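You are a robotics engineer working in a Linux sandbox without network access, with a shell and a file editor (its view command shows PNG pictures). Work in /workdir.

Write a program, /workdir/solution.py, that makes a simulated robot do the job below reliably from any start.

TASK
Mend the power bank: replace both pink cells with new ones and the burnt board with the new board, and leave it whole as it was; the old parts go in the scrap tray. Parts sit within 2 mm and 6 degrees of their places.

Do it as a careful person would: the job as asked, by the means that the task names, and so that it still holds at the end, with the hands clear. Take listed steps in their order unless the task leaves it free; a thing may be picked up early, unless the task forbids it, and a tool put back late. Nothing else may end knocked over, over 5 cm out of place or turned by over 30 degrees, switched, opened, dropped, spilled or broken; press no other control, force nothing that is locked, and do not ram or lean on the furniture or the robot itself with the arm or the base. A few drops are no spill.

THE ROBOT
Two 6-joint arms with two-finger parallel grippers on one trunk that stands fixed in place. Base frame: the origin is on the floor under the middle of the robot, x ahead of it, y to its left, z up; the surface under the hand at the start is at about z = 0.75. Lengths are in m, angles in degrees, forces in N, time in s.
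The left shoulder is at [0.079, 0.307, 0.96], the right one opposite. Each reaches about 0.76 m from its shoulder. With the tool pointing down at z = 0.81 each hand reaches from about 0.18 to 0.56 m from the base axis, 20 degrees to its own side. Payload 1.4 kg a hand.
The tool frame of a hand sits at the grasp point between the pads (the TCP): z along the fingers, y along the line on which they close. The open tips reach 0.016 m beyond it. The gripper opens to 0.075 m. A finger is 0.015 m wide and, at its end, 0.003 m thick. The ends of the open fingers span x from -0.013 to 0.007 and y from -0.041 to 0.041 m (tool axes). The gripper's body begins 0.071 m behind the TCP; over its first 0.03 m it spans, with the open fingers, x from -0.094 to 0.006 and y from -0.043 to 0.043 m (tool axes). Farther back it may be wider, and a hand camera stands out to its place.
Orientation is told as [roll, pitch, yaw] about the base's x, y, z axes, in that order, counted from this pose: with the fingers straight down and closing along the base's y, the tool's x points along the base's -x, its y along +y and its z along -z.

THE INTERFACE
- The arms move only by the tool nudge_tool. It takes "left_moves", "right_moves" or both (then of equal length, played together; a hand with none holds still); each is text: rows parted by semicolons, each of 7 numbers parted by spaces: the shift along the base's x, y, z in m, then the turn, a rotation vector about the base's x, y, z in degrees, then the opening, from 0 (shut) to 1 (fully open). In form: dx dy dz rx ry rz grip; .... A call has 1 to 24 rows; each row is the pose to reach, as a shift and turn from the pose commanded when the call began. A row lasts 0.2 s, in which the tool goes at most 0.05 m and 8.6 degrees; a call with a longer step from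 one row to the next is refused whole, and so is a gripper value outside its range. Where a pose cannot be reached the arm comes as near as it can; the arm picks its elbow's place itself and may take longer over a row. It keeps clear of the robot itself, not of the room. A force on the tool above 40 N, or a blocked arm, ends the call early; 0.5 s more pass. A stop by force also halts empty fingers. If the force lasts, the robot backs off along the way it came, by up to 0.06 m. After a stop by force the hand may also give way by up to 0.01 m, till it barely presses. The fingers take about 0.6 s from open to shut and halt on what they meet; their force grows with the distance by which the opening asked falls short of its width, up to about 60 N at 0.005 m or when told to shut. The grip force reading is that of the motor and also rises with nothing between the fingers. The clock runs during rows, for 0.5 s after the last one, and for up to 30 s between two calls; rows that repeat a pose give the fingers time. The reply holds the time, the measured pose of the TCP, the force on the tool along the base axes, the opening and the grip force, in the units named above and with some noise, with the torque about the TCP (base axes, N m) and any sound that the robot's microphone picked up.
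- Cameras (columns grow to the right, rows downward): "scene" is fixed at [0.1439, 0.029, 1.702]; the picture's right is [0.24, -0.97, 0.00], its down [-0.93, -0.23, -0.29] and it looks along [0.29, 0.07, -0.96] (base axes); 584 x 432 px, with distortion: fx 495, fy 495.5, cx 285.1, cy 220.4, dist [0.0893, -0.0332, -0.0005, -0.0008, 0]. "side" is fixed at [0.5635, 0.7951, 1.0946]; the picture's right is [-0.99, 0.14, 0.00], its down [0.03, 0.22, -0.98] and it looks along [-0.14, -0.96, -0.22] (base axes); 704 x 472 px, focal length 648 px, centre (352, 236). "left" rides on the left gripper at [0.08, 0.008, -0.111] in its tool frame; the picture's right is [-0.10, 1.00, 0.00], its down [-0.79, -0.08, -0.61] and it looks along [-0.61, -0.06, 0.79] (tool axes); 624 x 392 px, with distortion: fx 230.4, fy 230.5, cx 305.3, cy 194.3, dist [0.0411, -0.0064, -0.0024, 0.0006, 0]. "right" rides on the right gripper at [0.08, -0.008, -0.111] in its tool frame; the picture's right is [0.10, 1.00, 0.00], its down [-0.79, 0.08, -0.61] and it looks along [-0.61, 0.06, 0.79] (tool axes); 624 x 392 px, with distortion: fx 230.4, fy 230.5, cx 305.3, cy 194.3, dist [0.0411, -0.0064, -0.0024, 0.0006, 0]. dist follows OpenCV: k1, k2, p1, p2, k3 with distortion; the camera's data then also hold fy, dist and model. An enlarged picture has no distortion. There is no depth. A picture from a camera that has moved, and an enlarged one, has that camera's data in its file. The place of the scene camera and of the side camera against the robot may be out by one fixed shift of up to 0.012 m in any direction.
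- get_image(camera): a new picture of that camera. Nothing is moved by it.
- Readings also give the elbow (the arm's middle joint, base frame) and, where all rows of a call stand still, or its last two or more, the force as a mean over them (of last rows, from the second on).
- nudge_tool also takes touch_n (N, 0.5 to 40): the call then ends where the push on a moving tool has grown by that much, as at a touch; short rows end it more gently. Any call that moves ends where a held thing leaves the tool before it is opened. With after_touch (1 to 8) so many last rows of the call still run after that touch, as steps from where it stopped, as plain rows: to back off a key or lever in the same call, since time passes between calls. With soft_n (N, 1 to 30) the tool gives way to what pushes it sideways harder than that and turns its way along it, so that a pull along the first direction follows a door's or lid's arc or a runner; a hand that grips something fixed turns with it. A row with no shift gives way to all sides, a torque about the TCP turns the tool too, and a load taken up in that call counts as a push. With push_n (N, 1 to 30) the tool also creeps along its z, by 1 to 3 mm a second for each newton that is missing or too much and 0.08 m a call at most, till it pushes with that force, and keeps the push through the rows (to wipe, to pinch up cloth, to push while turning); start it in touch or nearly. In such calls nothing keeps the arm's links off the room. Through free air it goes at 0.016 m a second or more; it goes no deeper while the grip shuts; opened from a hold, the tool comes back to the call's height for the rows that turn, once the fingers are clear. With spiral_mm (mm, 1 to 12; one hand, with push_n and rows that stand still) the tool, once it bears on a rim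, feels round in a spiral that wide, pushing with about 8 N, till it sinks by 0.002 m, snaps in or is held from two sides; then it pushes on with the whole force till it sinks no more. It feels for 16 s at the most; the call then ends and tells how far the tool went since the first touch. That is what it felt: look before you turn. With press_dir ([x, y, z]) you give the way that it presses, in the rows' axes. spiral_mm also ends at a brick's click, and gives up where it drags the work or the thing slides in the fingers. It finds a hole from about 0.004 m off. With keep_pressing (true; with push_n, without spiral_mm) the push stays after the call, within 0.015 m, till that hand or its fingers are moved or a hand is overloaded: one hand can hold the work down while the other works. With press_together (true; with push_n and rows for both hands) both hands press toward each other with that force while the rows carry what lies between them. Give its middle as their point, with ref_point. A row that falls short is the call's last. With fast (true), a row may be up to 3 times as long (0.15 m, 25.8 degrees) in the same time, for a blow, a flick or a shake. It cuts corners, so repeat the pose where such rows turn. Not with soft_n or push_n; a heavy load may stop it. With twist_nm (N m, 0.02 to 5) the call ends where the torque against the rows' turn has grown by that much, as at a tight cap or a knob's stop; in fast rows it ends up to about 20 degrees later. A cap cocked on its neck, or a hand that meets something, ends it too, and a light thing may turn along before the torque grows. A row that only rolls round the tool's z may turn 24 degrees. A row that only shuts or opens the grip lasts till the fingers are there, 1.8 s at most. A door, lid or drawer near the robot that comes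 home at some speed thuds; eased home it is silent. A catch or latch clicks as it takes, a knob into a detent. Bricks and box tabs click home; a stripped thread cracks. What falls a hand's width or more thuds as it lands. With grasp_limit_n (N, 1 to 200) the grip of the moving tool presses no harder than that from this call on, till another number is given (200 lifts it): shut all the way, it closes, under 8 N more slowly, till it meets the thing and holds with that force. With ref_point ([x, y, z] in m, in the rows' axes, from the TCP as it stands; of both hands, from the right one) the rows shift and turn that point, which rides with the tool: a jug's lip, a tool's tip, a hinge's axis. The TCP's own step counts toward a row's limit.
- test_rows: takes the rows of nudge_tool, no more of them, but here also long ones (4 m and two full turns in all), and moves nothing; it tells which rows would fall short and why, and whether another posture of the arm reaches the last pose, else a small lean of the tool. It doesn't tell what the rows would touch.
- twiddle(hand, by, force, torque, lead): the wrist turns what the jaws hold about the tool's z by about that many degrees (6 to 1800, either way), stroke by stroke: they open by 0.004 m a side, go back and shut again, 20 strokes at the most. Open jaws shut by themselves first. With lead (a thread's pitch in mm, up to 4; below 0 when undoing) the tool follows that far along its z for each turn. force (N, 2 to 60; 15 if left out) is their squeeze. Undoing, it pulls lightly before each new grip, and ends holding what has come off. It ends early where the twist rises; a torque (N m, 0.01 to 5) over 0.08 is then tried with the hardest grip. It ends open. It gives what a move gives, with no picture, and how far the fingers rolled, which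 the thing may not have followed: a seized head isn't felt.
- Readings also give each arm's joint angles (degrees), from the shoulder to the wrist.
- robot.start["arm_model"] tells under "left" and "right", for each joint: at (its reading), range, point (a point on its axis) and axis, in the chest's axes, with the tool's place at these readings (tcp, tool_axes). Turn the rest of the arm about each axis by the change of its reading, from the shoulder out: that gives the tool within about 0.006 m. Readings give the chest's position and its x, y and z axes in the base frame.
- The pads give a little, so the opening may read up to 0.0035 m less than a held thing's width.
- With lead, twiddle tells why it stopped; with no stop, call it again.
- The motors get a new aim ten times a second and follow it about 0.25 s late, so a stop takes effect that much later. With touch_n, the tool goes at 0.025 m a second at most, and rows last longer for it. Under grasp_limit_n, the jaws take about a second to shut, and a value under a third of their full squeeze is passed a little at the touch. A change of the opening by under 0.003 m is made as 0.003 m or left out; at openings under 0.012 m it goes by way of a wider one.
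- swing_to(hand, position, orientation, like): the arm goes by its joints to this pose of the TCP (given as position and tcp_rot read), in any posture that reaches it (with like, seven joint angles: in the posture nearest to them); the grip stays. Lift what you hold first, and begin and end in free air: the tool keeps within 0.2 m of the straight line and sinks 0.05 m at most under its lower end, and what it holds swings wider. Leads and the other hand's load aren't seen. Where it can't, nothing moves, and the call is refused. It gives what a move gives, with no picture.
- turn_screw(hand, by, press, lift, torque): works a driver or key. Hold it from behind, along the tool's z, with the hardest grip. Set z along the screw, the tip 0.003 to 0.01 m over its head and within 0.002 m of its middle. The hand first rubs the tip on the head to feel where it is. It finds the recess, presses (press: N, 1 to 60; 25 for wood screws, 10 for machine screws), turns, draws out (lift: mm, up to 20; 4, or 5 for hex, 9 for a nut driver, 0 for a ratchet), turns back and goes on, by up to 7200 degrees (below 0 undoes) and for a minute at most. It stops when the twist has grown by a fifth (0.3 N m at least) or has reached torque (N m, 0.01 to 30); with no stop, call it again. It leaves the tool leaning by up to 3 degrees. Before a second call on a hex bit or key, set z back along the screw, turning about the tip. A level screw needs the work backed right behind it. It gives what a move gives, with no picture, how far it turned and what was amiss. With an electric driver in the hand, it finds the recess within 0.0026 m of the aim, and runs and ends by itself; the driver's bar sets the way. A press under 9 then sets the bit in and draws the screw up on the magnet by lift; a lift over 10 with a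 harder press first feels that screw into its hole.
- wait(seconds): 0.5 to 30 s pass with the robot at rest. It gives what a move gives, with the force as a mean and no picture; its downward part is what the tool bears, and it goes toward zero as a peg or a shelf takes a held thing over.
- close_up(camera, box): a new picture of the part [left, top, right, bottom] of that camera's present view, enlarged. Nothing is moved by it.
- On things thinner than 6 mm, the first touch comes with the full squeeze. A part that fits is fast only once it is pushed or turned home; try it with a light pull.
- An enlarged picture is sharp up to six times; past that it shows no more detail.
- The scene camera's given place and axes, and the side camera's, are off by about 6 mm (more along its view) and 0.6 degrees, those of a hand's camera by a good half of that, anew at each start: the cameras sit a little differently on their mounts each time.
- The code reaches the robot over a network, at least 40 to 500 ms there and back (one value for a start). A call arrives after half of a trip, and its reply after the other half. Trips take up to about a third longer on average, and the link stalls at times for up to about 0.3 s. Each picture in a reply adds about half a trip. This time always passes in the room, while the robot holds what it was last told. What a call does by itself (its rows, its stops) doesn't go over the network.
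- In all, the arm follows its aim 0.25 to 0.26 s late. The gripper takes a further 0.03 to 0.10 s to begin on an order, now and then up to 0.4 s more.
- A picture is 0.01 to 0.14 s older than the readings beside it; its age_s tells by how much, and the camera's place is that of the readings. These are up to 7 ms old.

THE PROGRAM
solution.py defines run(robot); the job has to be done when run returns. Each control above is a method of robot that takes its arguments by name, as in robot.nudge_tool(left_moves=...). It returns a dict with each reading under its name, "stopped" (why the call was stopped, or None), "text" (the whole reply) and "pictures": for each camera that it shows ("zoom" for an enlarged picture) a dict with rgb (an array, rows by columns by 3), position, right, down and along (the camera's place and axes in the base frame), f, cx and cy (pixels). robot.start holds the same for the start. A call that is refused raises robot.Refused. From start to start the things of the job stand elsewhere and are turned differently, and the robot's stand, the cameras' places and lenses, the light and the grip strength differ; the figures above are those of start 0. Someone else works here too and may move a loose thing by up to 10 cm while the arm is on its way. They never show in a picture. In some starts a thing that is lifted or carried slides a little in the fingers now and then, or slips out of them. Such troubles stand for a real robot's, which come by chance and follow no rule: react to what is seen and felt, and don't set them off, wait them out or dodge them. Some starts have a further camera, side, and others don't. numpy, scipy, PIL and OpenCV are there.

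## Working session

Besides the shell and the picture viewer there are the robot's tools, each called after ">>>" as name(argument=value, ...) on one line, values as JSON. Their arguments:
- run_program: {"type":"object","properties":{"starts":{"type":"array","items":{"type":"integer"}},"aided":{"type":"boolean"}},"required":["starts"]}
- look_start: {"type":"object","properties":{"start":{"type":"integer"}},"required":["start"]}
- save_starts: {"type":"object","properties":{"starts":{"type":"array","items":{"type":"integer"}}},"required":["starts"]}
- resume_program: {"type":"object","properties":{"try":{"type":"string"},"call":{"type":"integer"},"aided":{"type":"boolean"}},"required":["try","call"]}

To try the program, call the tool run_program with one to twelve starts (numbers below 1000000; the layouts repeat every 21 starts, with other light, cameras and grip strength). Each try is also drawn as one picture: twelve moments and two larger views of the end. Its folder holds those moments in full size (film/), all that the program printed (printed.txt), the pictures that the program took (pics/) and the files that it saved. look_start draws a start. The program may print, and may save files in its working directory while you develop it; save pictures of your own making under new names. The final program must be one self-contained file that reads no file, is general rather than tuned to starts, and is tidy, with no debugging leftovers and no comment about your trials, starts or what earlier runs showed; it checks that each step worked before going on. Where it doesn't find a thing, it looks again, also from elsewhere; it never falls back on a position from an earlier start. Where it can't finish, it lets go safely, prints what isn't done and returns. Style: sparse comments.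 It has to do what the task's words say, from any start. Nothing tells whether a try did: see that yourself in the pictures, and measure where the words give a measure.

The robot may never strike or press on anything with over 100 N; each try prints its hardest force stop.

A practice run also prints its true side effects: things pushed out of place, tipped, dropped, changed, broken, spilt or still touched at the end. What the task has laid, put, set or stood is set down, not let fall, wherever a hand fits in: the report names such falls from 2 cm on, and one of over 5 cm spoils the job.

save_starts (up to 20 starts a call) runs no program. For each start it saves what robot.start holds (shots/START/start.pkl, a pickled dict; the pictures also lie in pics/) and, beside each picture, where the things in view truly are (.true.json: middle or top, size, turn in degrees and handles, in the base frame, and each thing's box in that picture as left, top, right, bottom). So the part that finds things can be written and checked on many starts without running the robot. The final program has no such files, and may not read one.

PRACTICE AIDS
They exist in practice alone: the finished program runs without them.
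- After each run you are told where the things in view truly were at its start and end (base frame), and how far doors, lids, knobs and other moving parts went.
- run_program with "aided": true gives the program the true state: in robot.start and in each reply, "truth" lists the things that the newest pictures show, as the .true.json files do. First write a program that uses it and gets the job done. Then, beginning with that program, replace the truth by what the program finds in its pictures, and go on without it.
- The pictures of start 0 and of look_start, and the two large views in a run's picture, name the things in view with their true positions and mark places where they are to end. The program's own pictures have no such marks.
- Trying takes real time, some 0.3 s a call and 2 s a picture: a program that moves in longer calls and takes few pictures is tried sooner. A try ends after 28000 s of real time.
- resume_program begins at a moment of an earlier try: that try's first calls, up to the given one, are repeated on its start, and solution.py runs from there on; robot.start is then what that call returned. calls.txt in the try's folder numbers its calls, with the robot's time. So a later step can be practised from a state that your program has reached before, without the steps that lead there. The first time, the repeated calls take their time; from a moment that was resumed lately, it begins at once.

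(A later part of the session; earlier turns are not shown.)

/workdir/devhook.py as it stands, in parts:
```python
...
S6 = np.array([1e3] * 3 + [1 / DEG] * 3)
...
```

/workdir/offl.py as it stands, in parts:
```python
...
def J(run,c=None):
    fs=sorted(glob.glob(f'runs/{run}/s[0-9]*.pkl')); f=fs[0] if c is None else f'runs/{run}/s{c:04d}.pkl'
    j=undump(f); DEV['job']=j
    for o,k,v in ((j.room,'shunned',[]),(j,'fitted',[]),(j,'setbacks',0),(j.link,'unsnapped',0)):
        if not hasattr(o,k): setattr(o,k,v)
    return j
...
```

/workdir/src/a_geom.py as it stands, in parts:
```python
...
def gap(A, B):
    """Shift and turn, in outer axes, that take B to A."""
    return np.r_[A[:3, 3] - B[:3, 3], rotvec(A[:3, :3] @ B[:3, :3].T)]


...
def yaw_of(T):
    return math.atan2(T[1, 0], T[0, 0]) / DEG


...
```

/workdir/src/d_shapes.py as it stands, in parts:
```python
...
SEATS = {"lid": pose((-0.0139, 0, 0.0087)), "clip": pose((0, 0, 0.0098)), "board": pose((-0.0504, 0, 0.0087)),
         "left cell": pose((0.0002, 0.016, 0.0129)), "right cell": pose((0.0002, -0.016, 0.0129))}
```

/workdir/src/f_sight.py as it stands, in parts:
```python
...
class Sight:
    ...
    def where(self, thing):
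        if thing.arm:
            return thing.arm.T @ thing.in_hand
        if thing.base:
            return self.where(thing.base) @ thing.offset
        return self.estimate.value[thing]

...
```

View /workdir/runs/051_start106/film.png

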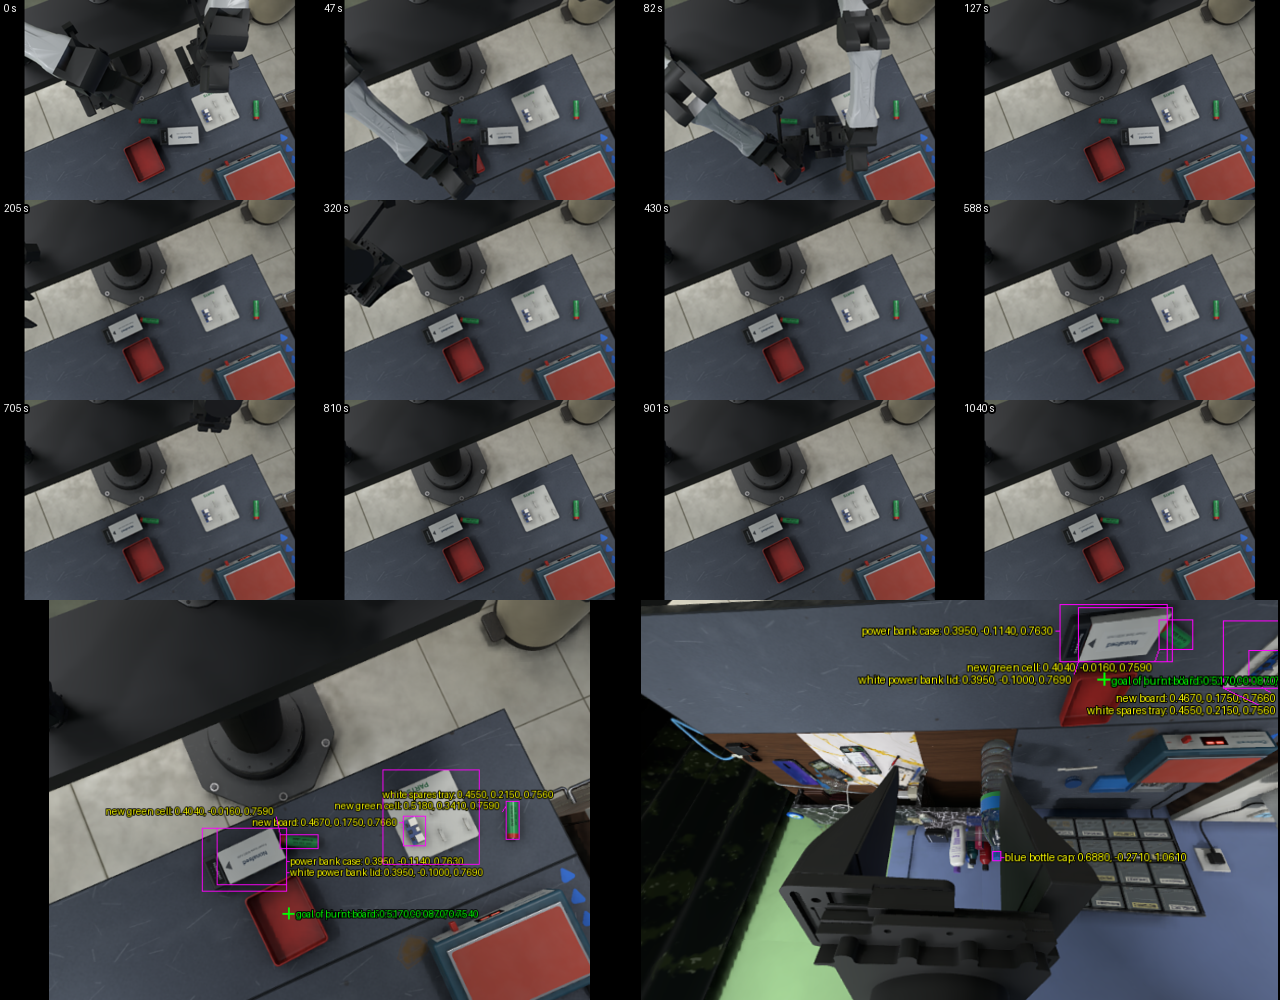

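```bash
cd /workdir && sed -n '/DROP/,/SET_DOWN/p' runs/051_start106/log.txt | cut -c1-170 | head -60; cat offl.py; cat src/d_shapes.py
```

```text
  ** DROP at 21
  !! c70 the lid slipped (sabotage)
RECOVER c70
  way right cost 0.0 top 369
TRACE c76 lid lid
FIND c76 lid
    f30 l trial:lid 0.78 155 [ 3.4 6.4 1.4 0.1 -0.1 0.7]
    f31 l trial:lid 0.92 184 [3.3 6.2 1.5 0.3 0. 0.7]
    f32 l trial:lid 0.92 184 [3.3 6.2 1.5 0.3 0. 0.7]
    f33 l trial:lid 0.26 43 [12.3 -6.8 -1.7 4.2 17.9 1. ]
    f34 l trial:lid 0.23 41 [ 11.9 -12.9 -5.8 -6.6 4.9 3.1]
    f35 l trial:lid 0.23 41 [ 11.9 -12.9 -5.8 -6.6 4.9 3.1]
    f36 l trial:lid 0.27 60 [-2.8 -0.4 0.6 -2.3 2.7 -0. ]
    f37 l trial:lid 0.28 66 [-0. 6.5 0.9 4.7 -2.9 1.5]
    f38 l trial:lid 0.28 66 [-0. 6.5 0.9 4.7 -2.9 1.5]
    f39 l trial:lid 0.21 40 [ 6.7 -9.8 -6.9 -0.5 -1.3 0.7]
    f40 l trial:lid 0.23 36 [ 7. -7.6 -7.1 1.2 -8.6 -0.9]
    f41 l trial:lid 0.23 36 [ 7. -7.6 -7.1 1.2 -8.6 -0.9]
  way left cost 0.0 top 367
    f42 s trial:lid 0.81 174 [-0.4 0.5 1.9 -0.4 0.4 -0.2]
    f43 s trial:lid 0.94 172 [ 0.1 0.3 1.5 -2.2 -1.4 -0.2]
    f44 s trial:lid 0.94 172 [ 0.1 0.3 1.5 -2.2 -1.4 -0.2]
PICK_UP c85 power bank [right cost 0.8 B tilt -25 roll 0/0 last [ 385. -125.] -90]
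  way right cost 0.0 top 361
    wait
    f45 r m:power bank 0.71 48 [ 3.4 1.6 3.3 -0.2 -0.1 -1.5]
    f46 r m:power bank 0.69 45 [ 0.2 -1. 2.1 -0.2 -0. -0.4]
    f47 r m:power bank 0.51 41 [-0.9 -1.7 -3. -0. 0.2 0.3]
    f48 r m:power bank 0.54 44 [-8.2 -1.4 -1.5 -0.2 0.1 0. ]
    f49 r m:power bank 0.53 43 [ 4.8 -4.7 0.3 0.5 0.1 0.5]
    f50 r m:power bank 0.54 43 [ 4.9 -5.7 0.6 0.2 -0.1 -0.1]
    surprise power bank [6.7 6.7 0. 0. 0. 1. ]
    f51 r m:power bank 0.54 44 [ 0.5 -3.5 1.9 0.6 -0.3 -0.3]
    f52 r m:power bank 0.55 44 [ 0.2 -4.2 2.2 0.5 -0.3 -0.4]
  down [-0.3 -0.2 0.1 -0.1 -0. 0. ] q [ 34. 52. 78. 27. 75. -31.] F [ 0.3 0.4 -1. ]
  grip 0 -> 57.6
    f53 r held:power bank 0.07 37 [ 0.6 -0.6 -1.7 -2.5 -1.2 -1.4]
    f54 r held:power bank 0.18 72 [-7. -8. -1.1 0.1 -1.8 -1.2]
SET_DOWN c106 power bank [ 385. -125.] -90 
# offline: load a state dump with the current sources
from dev import *
import types
G={'__name__':'sol'}
import glob
exec(''.join(open(f).read() for f in sorted(glob.glob('src/*.py')))+open('devhook.py').read(),G)
globals().update({k:G[k] for k in G if not k.startswith('__')})
def J(run,c=None):
    fs=sorted(glob.glob(f'runs/{run}/s[0-9]*.pkl')); f=fs[0] if c is None else f'runs/{run}/s{c:04d}.pkl'
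    j=undump(f); DEV['job']=j
    for o,k,v in ((j.room,'shunned',[]),(j,'fitted',[]),(j,'setbacks',0),(j.link,'unsnapped',0)):
        if not hasattr(o,k): setattr(o,k,v)
    return j
def F(run,i):
    d=undump(f'runs/{run}/f{i:04d}.pkl'); v=d['v']; v.rgb=cv2.imdecode(v.rgb,1).astype(np.float32)
    d['full']=d['shape']
    if d['shape'] is CASE:
        sh=[s for s in d['seats'] if s[1]=='lid'] or d['seats']; d['full']=CASE.joined([(a,SEATS[b]) for a,b in sh])
    return d
def fits(pat,what):
    import re
    for lg in sorted(glob.glob(f'runs/{pat}/log.txt')):
        for l in open(lg):
            m=re.match(r'    f(\d+) (\w) (.*) (-?\d\.\d\d) (\d+) ',l)
            if m and re.search(what,m[3]): yield lg.split('/')[1],int(m[1]),m[2],m[3],float(m[4])


# ---------------------------------------------------------------- what the things look like (mm)

TABLE = 0.75
PINK, RED, GREEN = (0.8, -0.3, 0.0), (1.0, -0.5, -0.5), (-0.6, 1.0, -0.4)
YELLOW, BLUE, BROWN = (0.3, 0.7, -1.0), (-1.0, 0.0, 1.0), (0.9, 0.3, -0.8)


def both(make):
    return [make(1), make(-1)]


def span(a, b, side):
    return tuple(sorted((a * side, b * side)))


@functools.lru_cache(None)
def finger_shape(width):
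    front = np.array([(4.1, 2.67, 16), (4.57, 7.57, -12.1), (4.96, 18.95, -40)])
    back = np.array([(-6.1, 0, 16), (-19.1, 0, 1.6), (-31.2, 0, -18)])
    lines, solids = [], []
    for s in (1, -1):
        def put(P):
            return (np.asarray(P, float) + (0, width / 2, 0)) * (1, s, 1)
        for i in (0, 1):
            lines.append(edge(*put(front[i:i + 2]), (0, s, 0), DARK, 1.5))
            if width > 40:
                lines.append(edge(*put(back[i:i + 2]), (0, -s, 0), DARK, 1.5, 0.5))
        lines.append(edge(*put([(4.1, 0, 16), (4.1, 1.6, 16)]), (0.7, 0, 0.7), DARK, 0.4, 2))
        for ends in (((16, -6, 2.7), (-12, -34, 7.6)), ((-12, -34, 7.6), (-62, -96, 27))):
            solids.append(Solid(put([(x, y, z) for z, rear, thick in ends for x in (5, rear) for y in (0, thick)]) * MM))
    solids.append(block((-96, 12), (-50, 50), (-200, -68)))
    return Shape([Marks(*lines)], solids)


def cell_shape(colour, band, hue):
    drum = Drum(9, [(-31.7, 23.6, colour), (23.6, 31, RED)], [(-31.7, -1, colour), (23.6, 1, band), (31, 1, RED)])
    return Shape([drum], [rod((-31.7, 31), 8.8)], [(hue, (-31, 23), (-8, 8)), ("red", (24, 32), (-8, 8))])


def board_shape(card, hue):
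    plate = block((-10.5, 10.5), (-22.5, 22.5), (0, 1.8))
    shells = both(lambda s: block((-10.7, 2.6), span(8.4, 21.2, s), (1.8, 7.8)))
    parts = [Facets(plate, card, 1.5)] + [Facets(solid, LIGHT, 1.5, skip=("z", "x")) for solid in shells]
    parts += both(lambda s: patch([(-10.7, y * s, z) for y, z in ((8.9, 2.2), (20.7, 2.2), (20.7, 6.9), (8.9, 6.9))], DARK, 1.5))
    chips = [block((3, 10), (-3.5, 3.5), (1.6, 6)), block((-11, -5), (-4, 4), (1.6, 4.5))]
    paint = [(hue, (3, 10.5), (-22, 22)), (hue, (-5, 3), (-8, 8))] + both(lambda s: ("pale", (-10, 2), span(9, 21, s)))
    return Shape(parts, [plate] + chips + shells, paint)


def case_shape():
    profile = np.array([(32.7, 2), (36.5, 2), (36.5, 17.7), (34.1, 17.7), (32.7, 15.5)])
    parts = [patch(oblong((42.6, 60.2), (-21.6, 21.6), 26.5), LIGHT, 2.0, -0.5),
             patch([(-64.7, y, z) for y, z in ((-28.5, 0), (28.5, 0), (28.5, 8), (-28.5, 8))], DARK, 1.5, facing=(-1, 0, 0))]
    parts += both(lambda s: patch([(x, 28.5 * s, z) for x, z in ((-64.7, 0), (38, 0), (38, 8), (-64.7, 8))], DARK, 3.0, 0.7,
                                  facing=(0, s, 0)))
    solids = [block((-64.5, -62.5), (-28, 28), (0, 8)), block((-64.5, 38), (-28, 28), (0, 2)),
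              prism([(38, 0), (66, 0), (66, 24), (63, 26.4), (41, 26.4), (38, 24)], (-28.5, 28.5))]
    for y in (16, -16):
        plus, minus = (prism(profile * (s, 1), (y - 6, y + 6)) for s in (1, -1))
        solids += [plus, minus, block((-64.5, 38), span(26.4, 28.3, y / 16), (0, 8))]
        parts += [Facets(plus, RED, 1.2, skip=("z",)), Facets(prism(profile[2:] * (-1, 1), (y - 6, y + 6)), LIGHT, 0.7),
                  patch(oblong((-22.5, -17.9), (y + 1, y + 4.6), 3.2), LIGHT, 1.0),
                  patch(oblong((20.6, 22.6), (y - 4.5, y + 4.5), 3.2), RED, 1.0)]
    return Shape(parts, solids, [("dark", (39, 66), (-28, 28))])


def clip_shape():
    plate, stem = block((-6.7, 6.7), (-25.1, 25.1), (12.4, 13.9)), block((-6.8, 6.8), (-5.3, 5.3), (0, 12.4))
    lips = both(lambda s: block((-6.7, 6.7), span(23.8, 25.1, s), (9.4, 12.4)))
    return Shape([Facets(plate, YELLOW, 1.5)] + [Facets(solid, YELLOW, 1.5, skip=("Z",)) for solid in [stem] + lips],
                 [plate, stem] + lips, [("yellow", (-6.7, 6.7), (-25, 25))])


def toppled(shape, quarters, paint):
    """A shape that has fallen over by so many quarter turns about y."""
    T = turn(1, 90 * quarters)
    corners = apply(T, shape.corners)
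    T = shifted(T, (-(corners[:, 0].min() + corners[:, 0].max()) / 2, 0, -corners[:, 2].min()))
    return Shape([Placed(shape, T)], shape.at(T), paint)


def lid_shape():
    body = block((-51.7, 51.7), (-28.7, 28.7), (0, 17.6))
    return Shape([Facets(body, LIGHT, shaded=True, skip=("xz", "Xz")),
                  patch([(38, -8.2, 17.6), (38, 8.2, 17.6), (48, 0, 17.6)], DARK, 1.5)],
                 [body], [("white", (-51, 51), (-28, 28))])


def tray_shape():
    walls = (both(lambda s: block(span(45.5, 50, s), (-62.5, 62.5), (0, 30)))
             + both(lambda s: block((-50, 50), span(58, 62.5, s), (0, 30))))
    body = block((-50, 50), (-62.5, 62.5), (0, 30))
    return Shape([Facets(body, RED, 3.0, skip=("xy", "xY", "Xy", "XY"))], walls, [("red", (-50, 50), (-62, 62))], walls)


CASE, CLIP, LID, TRAY = case_shape(), clip_shape(), lid_shape(), tray_shape()
CLIP_ON_SIDE = toppled(CLIP, 1, [("yellow", (-7, 5), (-5, 5)), ("yellow", (5.5, 7), (-25, 25))])
CLIP_ON_BACK = toppled(CLIP, 2, [("yellow", (-6.7, 6.7), (-5, 5))])
CLIPS = CLIP, CLIP_ON_SIDE, CLIP_ON_BACK
OLD_CELL, NEW_CELL = cell_shape(PINK, (0, 0.3, 0.7), "pink"), cell_shape(GREEN, (-0.7, 0.7, 0), "green")
OLD_BOARD, NEW_BOARD = board_shape(BROWN, "brown"), board_shape(BLUE, "navy")
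SEATS = {"lid": pose((-0.0139, 0, 0.0087)), "clip": pose((0, 0, 0.0098)), "board": pose((-0.0504, 0, 0.0087)),
         "left cell": pose((0.0002, 0.016, 0.0129)), "right cell": pose((0.0002, -0.016, 0.0129))}
```

```bash
cd /workdir && cat > t20.py <<'E'
from offl import *
j=J('051_start106',85); s=j.sight
print(gap(s.where(j.lid), s.where(j.case)@SEATS['lid'])*S6, s.where(j.case)[:3,3]*1e3, yaw_of(s.where(j.case)), j.link.unsnapped)
j=J('051_start106',26); s=j.sight
print(s.where(j.case)[:3,3]*1e3, yaw_of(s.where(j.case)))
E
python3 t20.py; python3 fm.py 051_start106 3 1.0 31 43 45 >/dev/null; cat fm.py; cat src/b_arm.py
```

```text
[ 5.2 -0.6  0.3 -2.  -1.4 -0.9] [483.1  60.6 750. ] -109.22963506838396 1
[498.   45.5 750. ] -110.4432974902831
import sys,cv2
from mont import mont
run=sys.argv[1]; cols=int(sys.argv[2]); sc=float(sys.argv[3]); ids=[]
for a in sys.argv[4:]:
    if '-' in a: x,y=a.split('-'); ids+=range(int(x),int(y)+1)
    else: ids.append(int(a))
ims=[cv2.imread(f'runs/{run}/f{i:04d}.jpg') for i in ids]
mont([cv2.resize(i,(int(624*sc),int(i.shape[0]*624*sc/i.shape[1])),interpolation=cv2.INTER_AREA) for i in ims if i is not None],cols,'v/a.png')


# ---------------------------------------------------------------- the arms

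DOWN = np.diag([-1.0, 1.0, -1.0, 1.0])
WRIST = np.array([-0.044, 0.0, -0.1663])
UPPER, FORE, NECK, BEND = 0.264, 0.2522, 0.074, 13.77
LIMITS = np.array([[-148, 173], [-88, 118], [2, 175], [-88, 88], [2, 178], [-118, 118]], float)
STIFFNESS = np.array([80, 80, 80, 10, 10, 10.0]) * DEG
FRICTION = np.array([0.14, 0.30, 0.15, 0.13, 0.22, 0.2])
OPEN, TIP, MOST_OVERSHOOT = 75.0, 16.0, 0.12
PARK = np.array([-12.0, -20, 88, 84, 90, 0])


def root(hand):
    return np.array([0.06, 0.3 * SIDE[hand], 0.96])


def ik(hand, T):
    """Joint angles for tool poses; out of reach, the arm comes out straight."""
    side = SIDE[hand]
    x, y, z = np.moveaxis(T[..., :3, 3] + T[..., :3, :3] @ WRIST - root(hand), -1, 0)
    heading = np.arctan2(y, x) / DEG
    M = turn(2, -heading) @ T @ DOWN
    pitch, roll = np.arctan2(M[..., 0, 2], M[..., 2, 2]), np.arctan2(M[..., 1, 0], M[..., 1, 1])
    lean = -np.arcsin(np.clip(M[..., 1, 2], -1, 1))
    r, z = np.hypot(x, y) - 0.02 + NECK * np.sin(pitch), z + NECK * np.cos(pitch)
    d = np.hypot(r, z)
    e = np.arccos(np.clip((d * d - UPPER ** 2 - FORE ** 2) / (2 * UPPER * FORE), -1, 1))
    shoulder = 90 - (np.arctan2(z, r) + np.arctan2(FORE * np.sin(e), UPPER + FORE * np.cos(e))) / DEG
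    elbow = BEND + e / DEG
    return np.stack([-side * heading, shoulder, elbow, 180 + pitch / DEG - shoulder - elbow,
                     90 + side * lean / DEG, side * roll / DEG], -1)


def links(hand, q):
    """Tool pose, the joints' places and the joints' axes."""
    side = SIDE[hand]
    q = np.moveaxis(np.asarray(q, float), -1, 0)
    A = turn(2, -side * q[0])
    ahead, across, up = (A[..., :3, i] for i in range(3))
    pitch = q[1] + q[2] + q[3]
    places = [root(hand) + 0 * up]
    for length, rise in ((0.02, 0 * pitch), (UPPER, 90 - q[1]), (FORE, 90 + BEND - q[1] - q[2]), (NECK, 90 - pitch)):
        places.append(places[-1] + length * (ahead * np.cos(rise * DEG)[..., None] + up * np.sin(rise * DEG)[..., None]))
    B = A @ turn(1, pitch - 180)
    T = B @ turn(0, side * (q[4] - 90)) @ turn(2, side * q[5]) @ DOWN
    T[..., :3, 3] = places[-1] - T[..., :3, :3] @ WRIST
    axes = [-side * up, across, across, across, side * B[..., :3, 0], -side * T[..., :3, 2]]
    return T, np.stack(places + places[-1:], -2), np.stack(axes, -2)


def fk(hand, q):
    return links(hand, q)[0]


def jacobian(hand, q):
    T, places, axes = links(hand, q)
    return np.vstack([np.cross(axes, T[:3, 3] - places).T, axes.T])


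def bend(hand, q, force):
    """How far the soft joints must be aimed beyond q for the tool to press with a force."""
    T, places, axes = links(hand, q)
    return np.cross(axes, T[..., None, :3, 3] - places) @ force / STIFFNESS


def overshoot(hand, q, aim):
    return np.linalg.norm(fk(hand, aim)[..., :3, 3] - fk(hand, q)[..., :3, 3], axis=-1)


def posture_cost(q):
    """Grows as joints near their limits or the elbow nears straight."""
    room = np.minimum(q - LIMITS[:, 0] - (0, 0, 30, 0, 0, 0), LIMITS[:, 1] - q + (0, 0, 0, 8, 0, 0))
    return (4 * np.maximum(0, 1.5 - room / 12) ** 2 + 5 * np.maximum(0, 6 - room) + 8 * np.maximum(0, q - LIMITS[:, 1])).sum(-1)


def between(A, B, t):
    return nudged(A, t * gap(B, A))


class Estimate:
    """One Kalman filter for the arms' errors, the cameras' mounts and the places of things."""

    def __init__(self):
        self.P = np.zeros((0, 0))
        self.value, self.slot = {}, {}

    def set(self, key, value, sigma):
        if key not in self.slot:
            self.slot[key] = slice(len(self.P), len(self.P) + 6)
            self.P = np.pad(self.P, (0, 6))
        self.value[key] = value
        self.fade(key, np.zeros(6), sigma)

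    def fade(self, key, keep, sigma):
        s = self.slot[key]
        self.P[s] *= keep[:, None]
        self.P[:, s] *= keep
        self.P[s, s] += np.diag(np.square(sigma))

    def matrix(self, parts):
        H = np.zeros((6, len(self.P)))
        for key, block in parts.items():
            H[:, self.slot[key]] = block
        return H

    def doubt(self, parts):
        H = self.matrix(parts)
        return H @ self.P @ H.T

    def update(self, parts, miss, noise):
        H = self.matrix(parts)
        K = self.P @ H.T @ np.linalg.inv(H @ self.P @ H.T + noise)
        step = K @ miss
        keep = np.eye(len(self.P)) - K @ H
        self.P = keep @ self.P @ keep.T + K @ noise @ K.T
        for key, s in self.slot.items():
            v = self.value[key]
            self.value[key] = nudged(v, step[s]) if v.ndim == 2 else v + step[s]


def sigmas(shift, height, tilt, yaw):
    return np.array([shift * MM, shift * MM, height * MM, tilt * DEG, tilt * DEG, yaw * DEG])


def lever(r):
    """Takes a small motion to the same motion about a point r further on."""
    A = np.eye(6)
    A[:3, 3:] = np.cross(r, np.eye(3))
    return A


class Link:
    """The robot, its latest readings, and how many more catches were heard to open than to close."""

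    def __init__(self, robot):
        self.robot = robot
        self.now = dict(robot.start)
        self.unsnapped = 0

    def call(self, name, **arguments):
        try:
            reply = getattr(self.robot, name)(**arguments)
        except self.robot.Refused as refusal:
            raise Trouble("%s was refused: %s" % (name, refusal))
        self.now.update(reply)
        heard = " ".join(line for line in reply.get("text", "").splitlines() if line.startswith("heard"))
        self.unsnapped += heard.count("pop") - heard.count("snap")
        return reply


class Arm:
    ZERO = np.array([1.2, 1.2, 1.2, 2.5, 1.5, 2.0])
    PLAY = np.array([0.14, 0.08, 0.08, 0.12, 0.12, 0.12])
    PLAY_SPAN = np.array([0.3, 4, 4, 4, 2, 2])

    def __init__(self, link, estimate, hand):
        self.link, self.estimate, self.hand = link, estimate, hand
        self.opening, self.load = OPEN, None
        self.aim, self.lag, self.adrift = self.joints, np.zeros(6), True
        estimate.set((hand, "zero"), np.zeros(6), self.ZERO)
        estimate.set((hand, "play"), np.zeros(6), self.PLAY)
        estimate.set((hand, "mount"), np.eye(4), sigmas(4, 4, 0.4, 0.4))

    @property
    def reading(self):
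        now = self.link.now
        R = Rotation.from_euler("xyz", now[self.hand + "_tcp_rot"], degrees=True).as_matrix()
        return pose(now[self.hand + "_position"], R) @ DOWN

    @property
    def joints(self):
        return ik(self.hand, self.reading)

    @property
    def error(self):
        return self.estimate.value[self.hand, "zero"] + self.estimate.value[self.hand, "play"]

    @property
    def q(self):
        return self.joints + self.error

    @property
    def T(self):
        return fk(self.hand, self.q)

    @property
    def mount(self):
        return self.estimate.value[self.hand, "mount"]

    @property
    def width(self):
        return self.link.now[self.hand + "_gripper_width"] / MM

    @property
    def force(self):
        """The force that the soft joints put on what the tool touches."""
        J = jacobian(self.hand, self.joints)[:3]
        torque = (self.aim - self.joints) * STIFFNESS
        w = 1 / (FRICTION * STIFFNESS)
        return np.linalg.lstsq((J * w).T, torque * w, rcond=None)[0]

    def joints_for(self, T):
        return ik(self.hand, T) - self.error

    def above(self, T, height):
        """The pose so many mm over T, drawn towards the shoulder if the arm would be too straight."""
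        T = shifted(T, UP * height * MM)
        back = unit((root(self.hand) - T[:3, 3]) * (1, 1, 0))
        for _ in range(int((height - 4) / 4)):
            if self.joints_for(T)[2] < 39:
                T = shifted(T, back * MM)
        return T

    def rest(self):
        self.link.call("wait", seconds=0.5)

    def settle(self):
        """Make the commanded pose known again by aiming at the pose that is read."""
        now = self.link.now
        self.aim, self.adrift = self.joints, True
        with contextlib.suppress(Trouble):
            self.link.call("swing_to", hand=self.hand, position=list(now[self.hand + "_position"]),
                           orientation=list(now[self.hand + "_tcp_rot"]), like=list(now[self.hand + "_joint angles"]))
            self.adrift = False

    def play(self, aims):
        """Run through joint aims, one row each."""
        before, stopped = self.joints, None
        for i in range(0, len(aims), 18):
            start = fk(self.hand, self.aim)
            rows = [np.r_[gap(fk(self.hand, q), start) / np.repeat([1, DEG], 3), self.opening / OPEN]
                    for q in aims[i:i + 18]]
            text = "; ".join(" ".join("%.6f" % v for v in row) for row in rows)
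            reply = self.link.call("nudge_tool", **{self.hand + "_moves": text})
            self.aim = aims[i:i + 18][-1]
            stopped = reply["stopped"] or ("out of reach" if "out of reach" in reply["text"] else None)
            if stopped:
                self.settle()
                break
        keep = np.exp(-np.abs(self.joints - before) / self.PLAY_SPAN)
        self.estimate.value[self.hand, "play"] *= keep
        self.estimate.fade((self.hand, "play"), keep, self.PLAY * np.sqrt(1 - keep ** 2))
        if self.load and self.opening == 0 and self.width < self.load.width - 5:
            raise Trouble("the %s slipped from the fingers" % self.load.name)
        if stopped:
            raise Trouble("the %s arm was stopped: %s" % (self.hand, stopped))

    def glide(self, corners, step=0.03, least=3):
        """Move the aim through joint-space corners, easing in and out."""
        knots = [self.aim]
        for corner in corners:
            knots += list(np.linspace(knots[-1], np.clip(corner, *LIMITS.T), 9)[1:])
        poses = [fk(self.hand, q) for q in knots]
        moves = np.array([gap(b, a) for a, b in zip(poses, poses[1:])])
        turns = np.maximum(np.linalg.norm(moves[:, 3:], axis=1) / DEG, np.abs(np.diff(knots, axis=0)).max(1))
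        rows = np.maximum(np.linalg.norm(moves[:, :3], axis=1) / step, turns / min(6.5, step / 0.0035))
        way = np.r_[0, np.cumsum(rows + 1e-9)]
        count = max(least, math.ceil(way[-1]) + 2)
        speed = np.minimum(np.minimum(np.arange(1, count + 1), np.arange(count, 0, -1)), 3)
        stops = np.cumsum(speed) / speed.sum() * way[-1]
        self.play(list(np.array([np.interp(stops, way, column) for column in np.array(knots).T]).T))

    def move(self, T, step=0.012):
        """Take the tool along a straight line to T, leading the joints by their friction."""
        start = self.T
        if posture_cost(self.joints_for(T)) > 70:
            raise Trouble("a pose is out of reach")
        count = 1 + int(norm(gap(T, start)[:3]) / 0.01)
        path = [self.joints_for(between(start, T, (i + 1) / count)) for i in range(count)]
        self.lag = np.clip((path[-1] - self.joints) / 0.5, -1, 1) * FRICTION
        self.glide([q + self.lag for q in path], step)

    def creep(self, T, gain=0.6):
        """A short step to T that makes up for how the joints have been trailing their aim."""
        self.lag += gain * (self.aim - self.joints - self.lag)
        self.glide([self.joints_for(T) + self.lag], 0.004, 2)

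    def press(self, newtons):
        """Bear down on what the tool touches."""
        q = self.joints
        lead = bend(self.hand, q, -newtons * UP)
        self.glide([q + lead * min(1, MOST_OVERSHOOT / overshoot(self.hand, q, q + lead))], 0.012)

    def relax(self):
        self.press(2)
        self.glide([self.joints], 0.02)

    def grip(self, opening):
        self.opening = min(OPEN, max(0.0, opening))
        self.play([self.aim] * 3)
```

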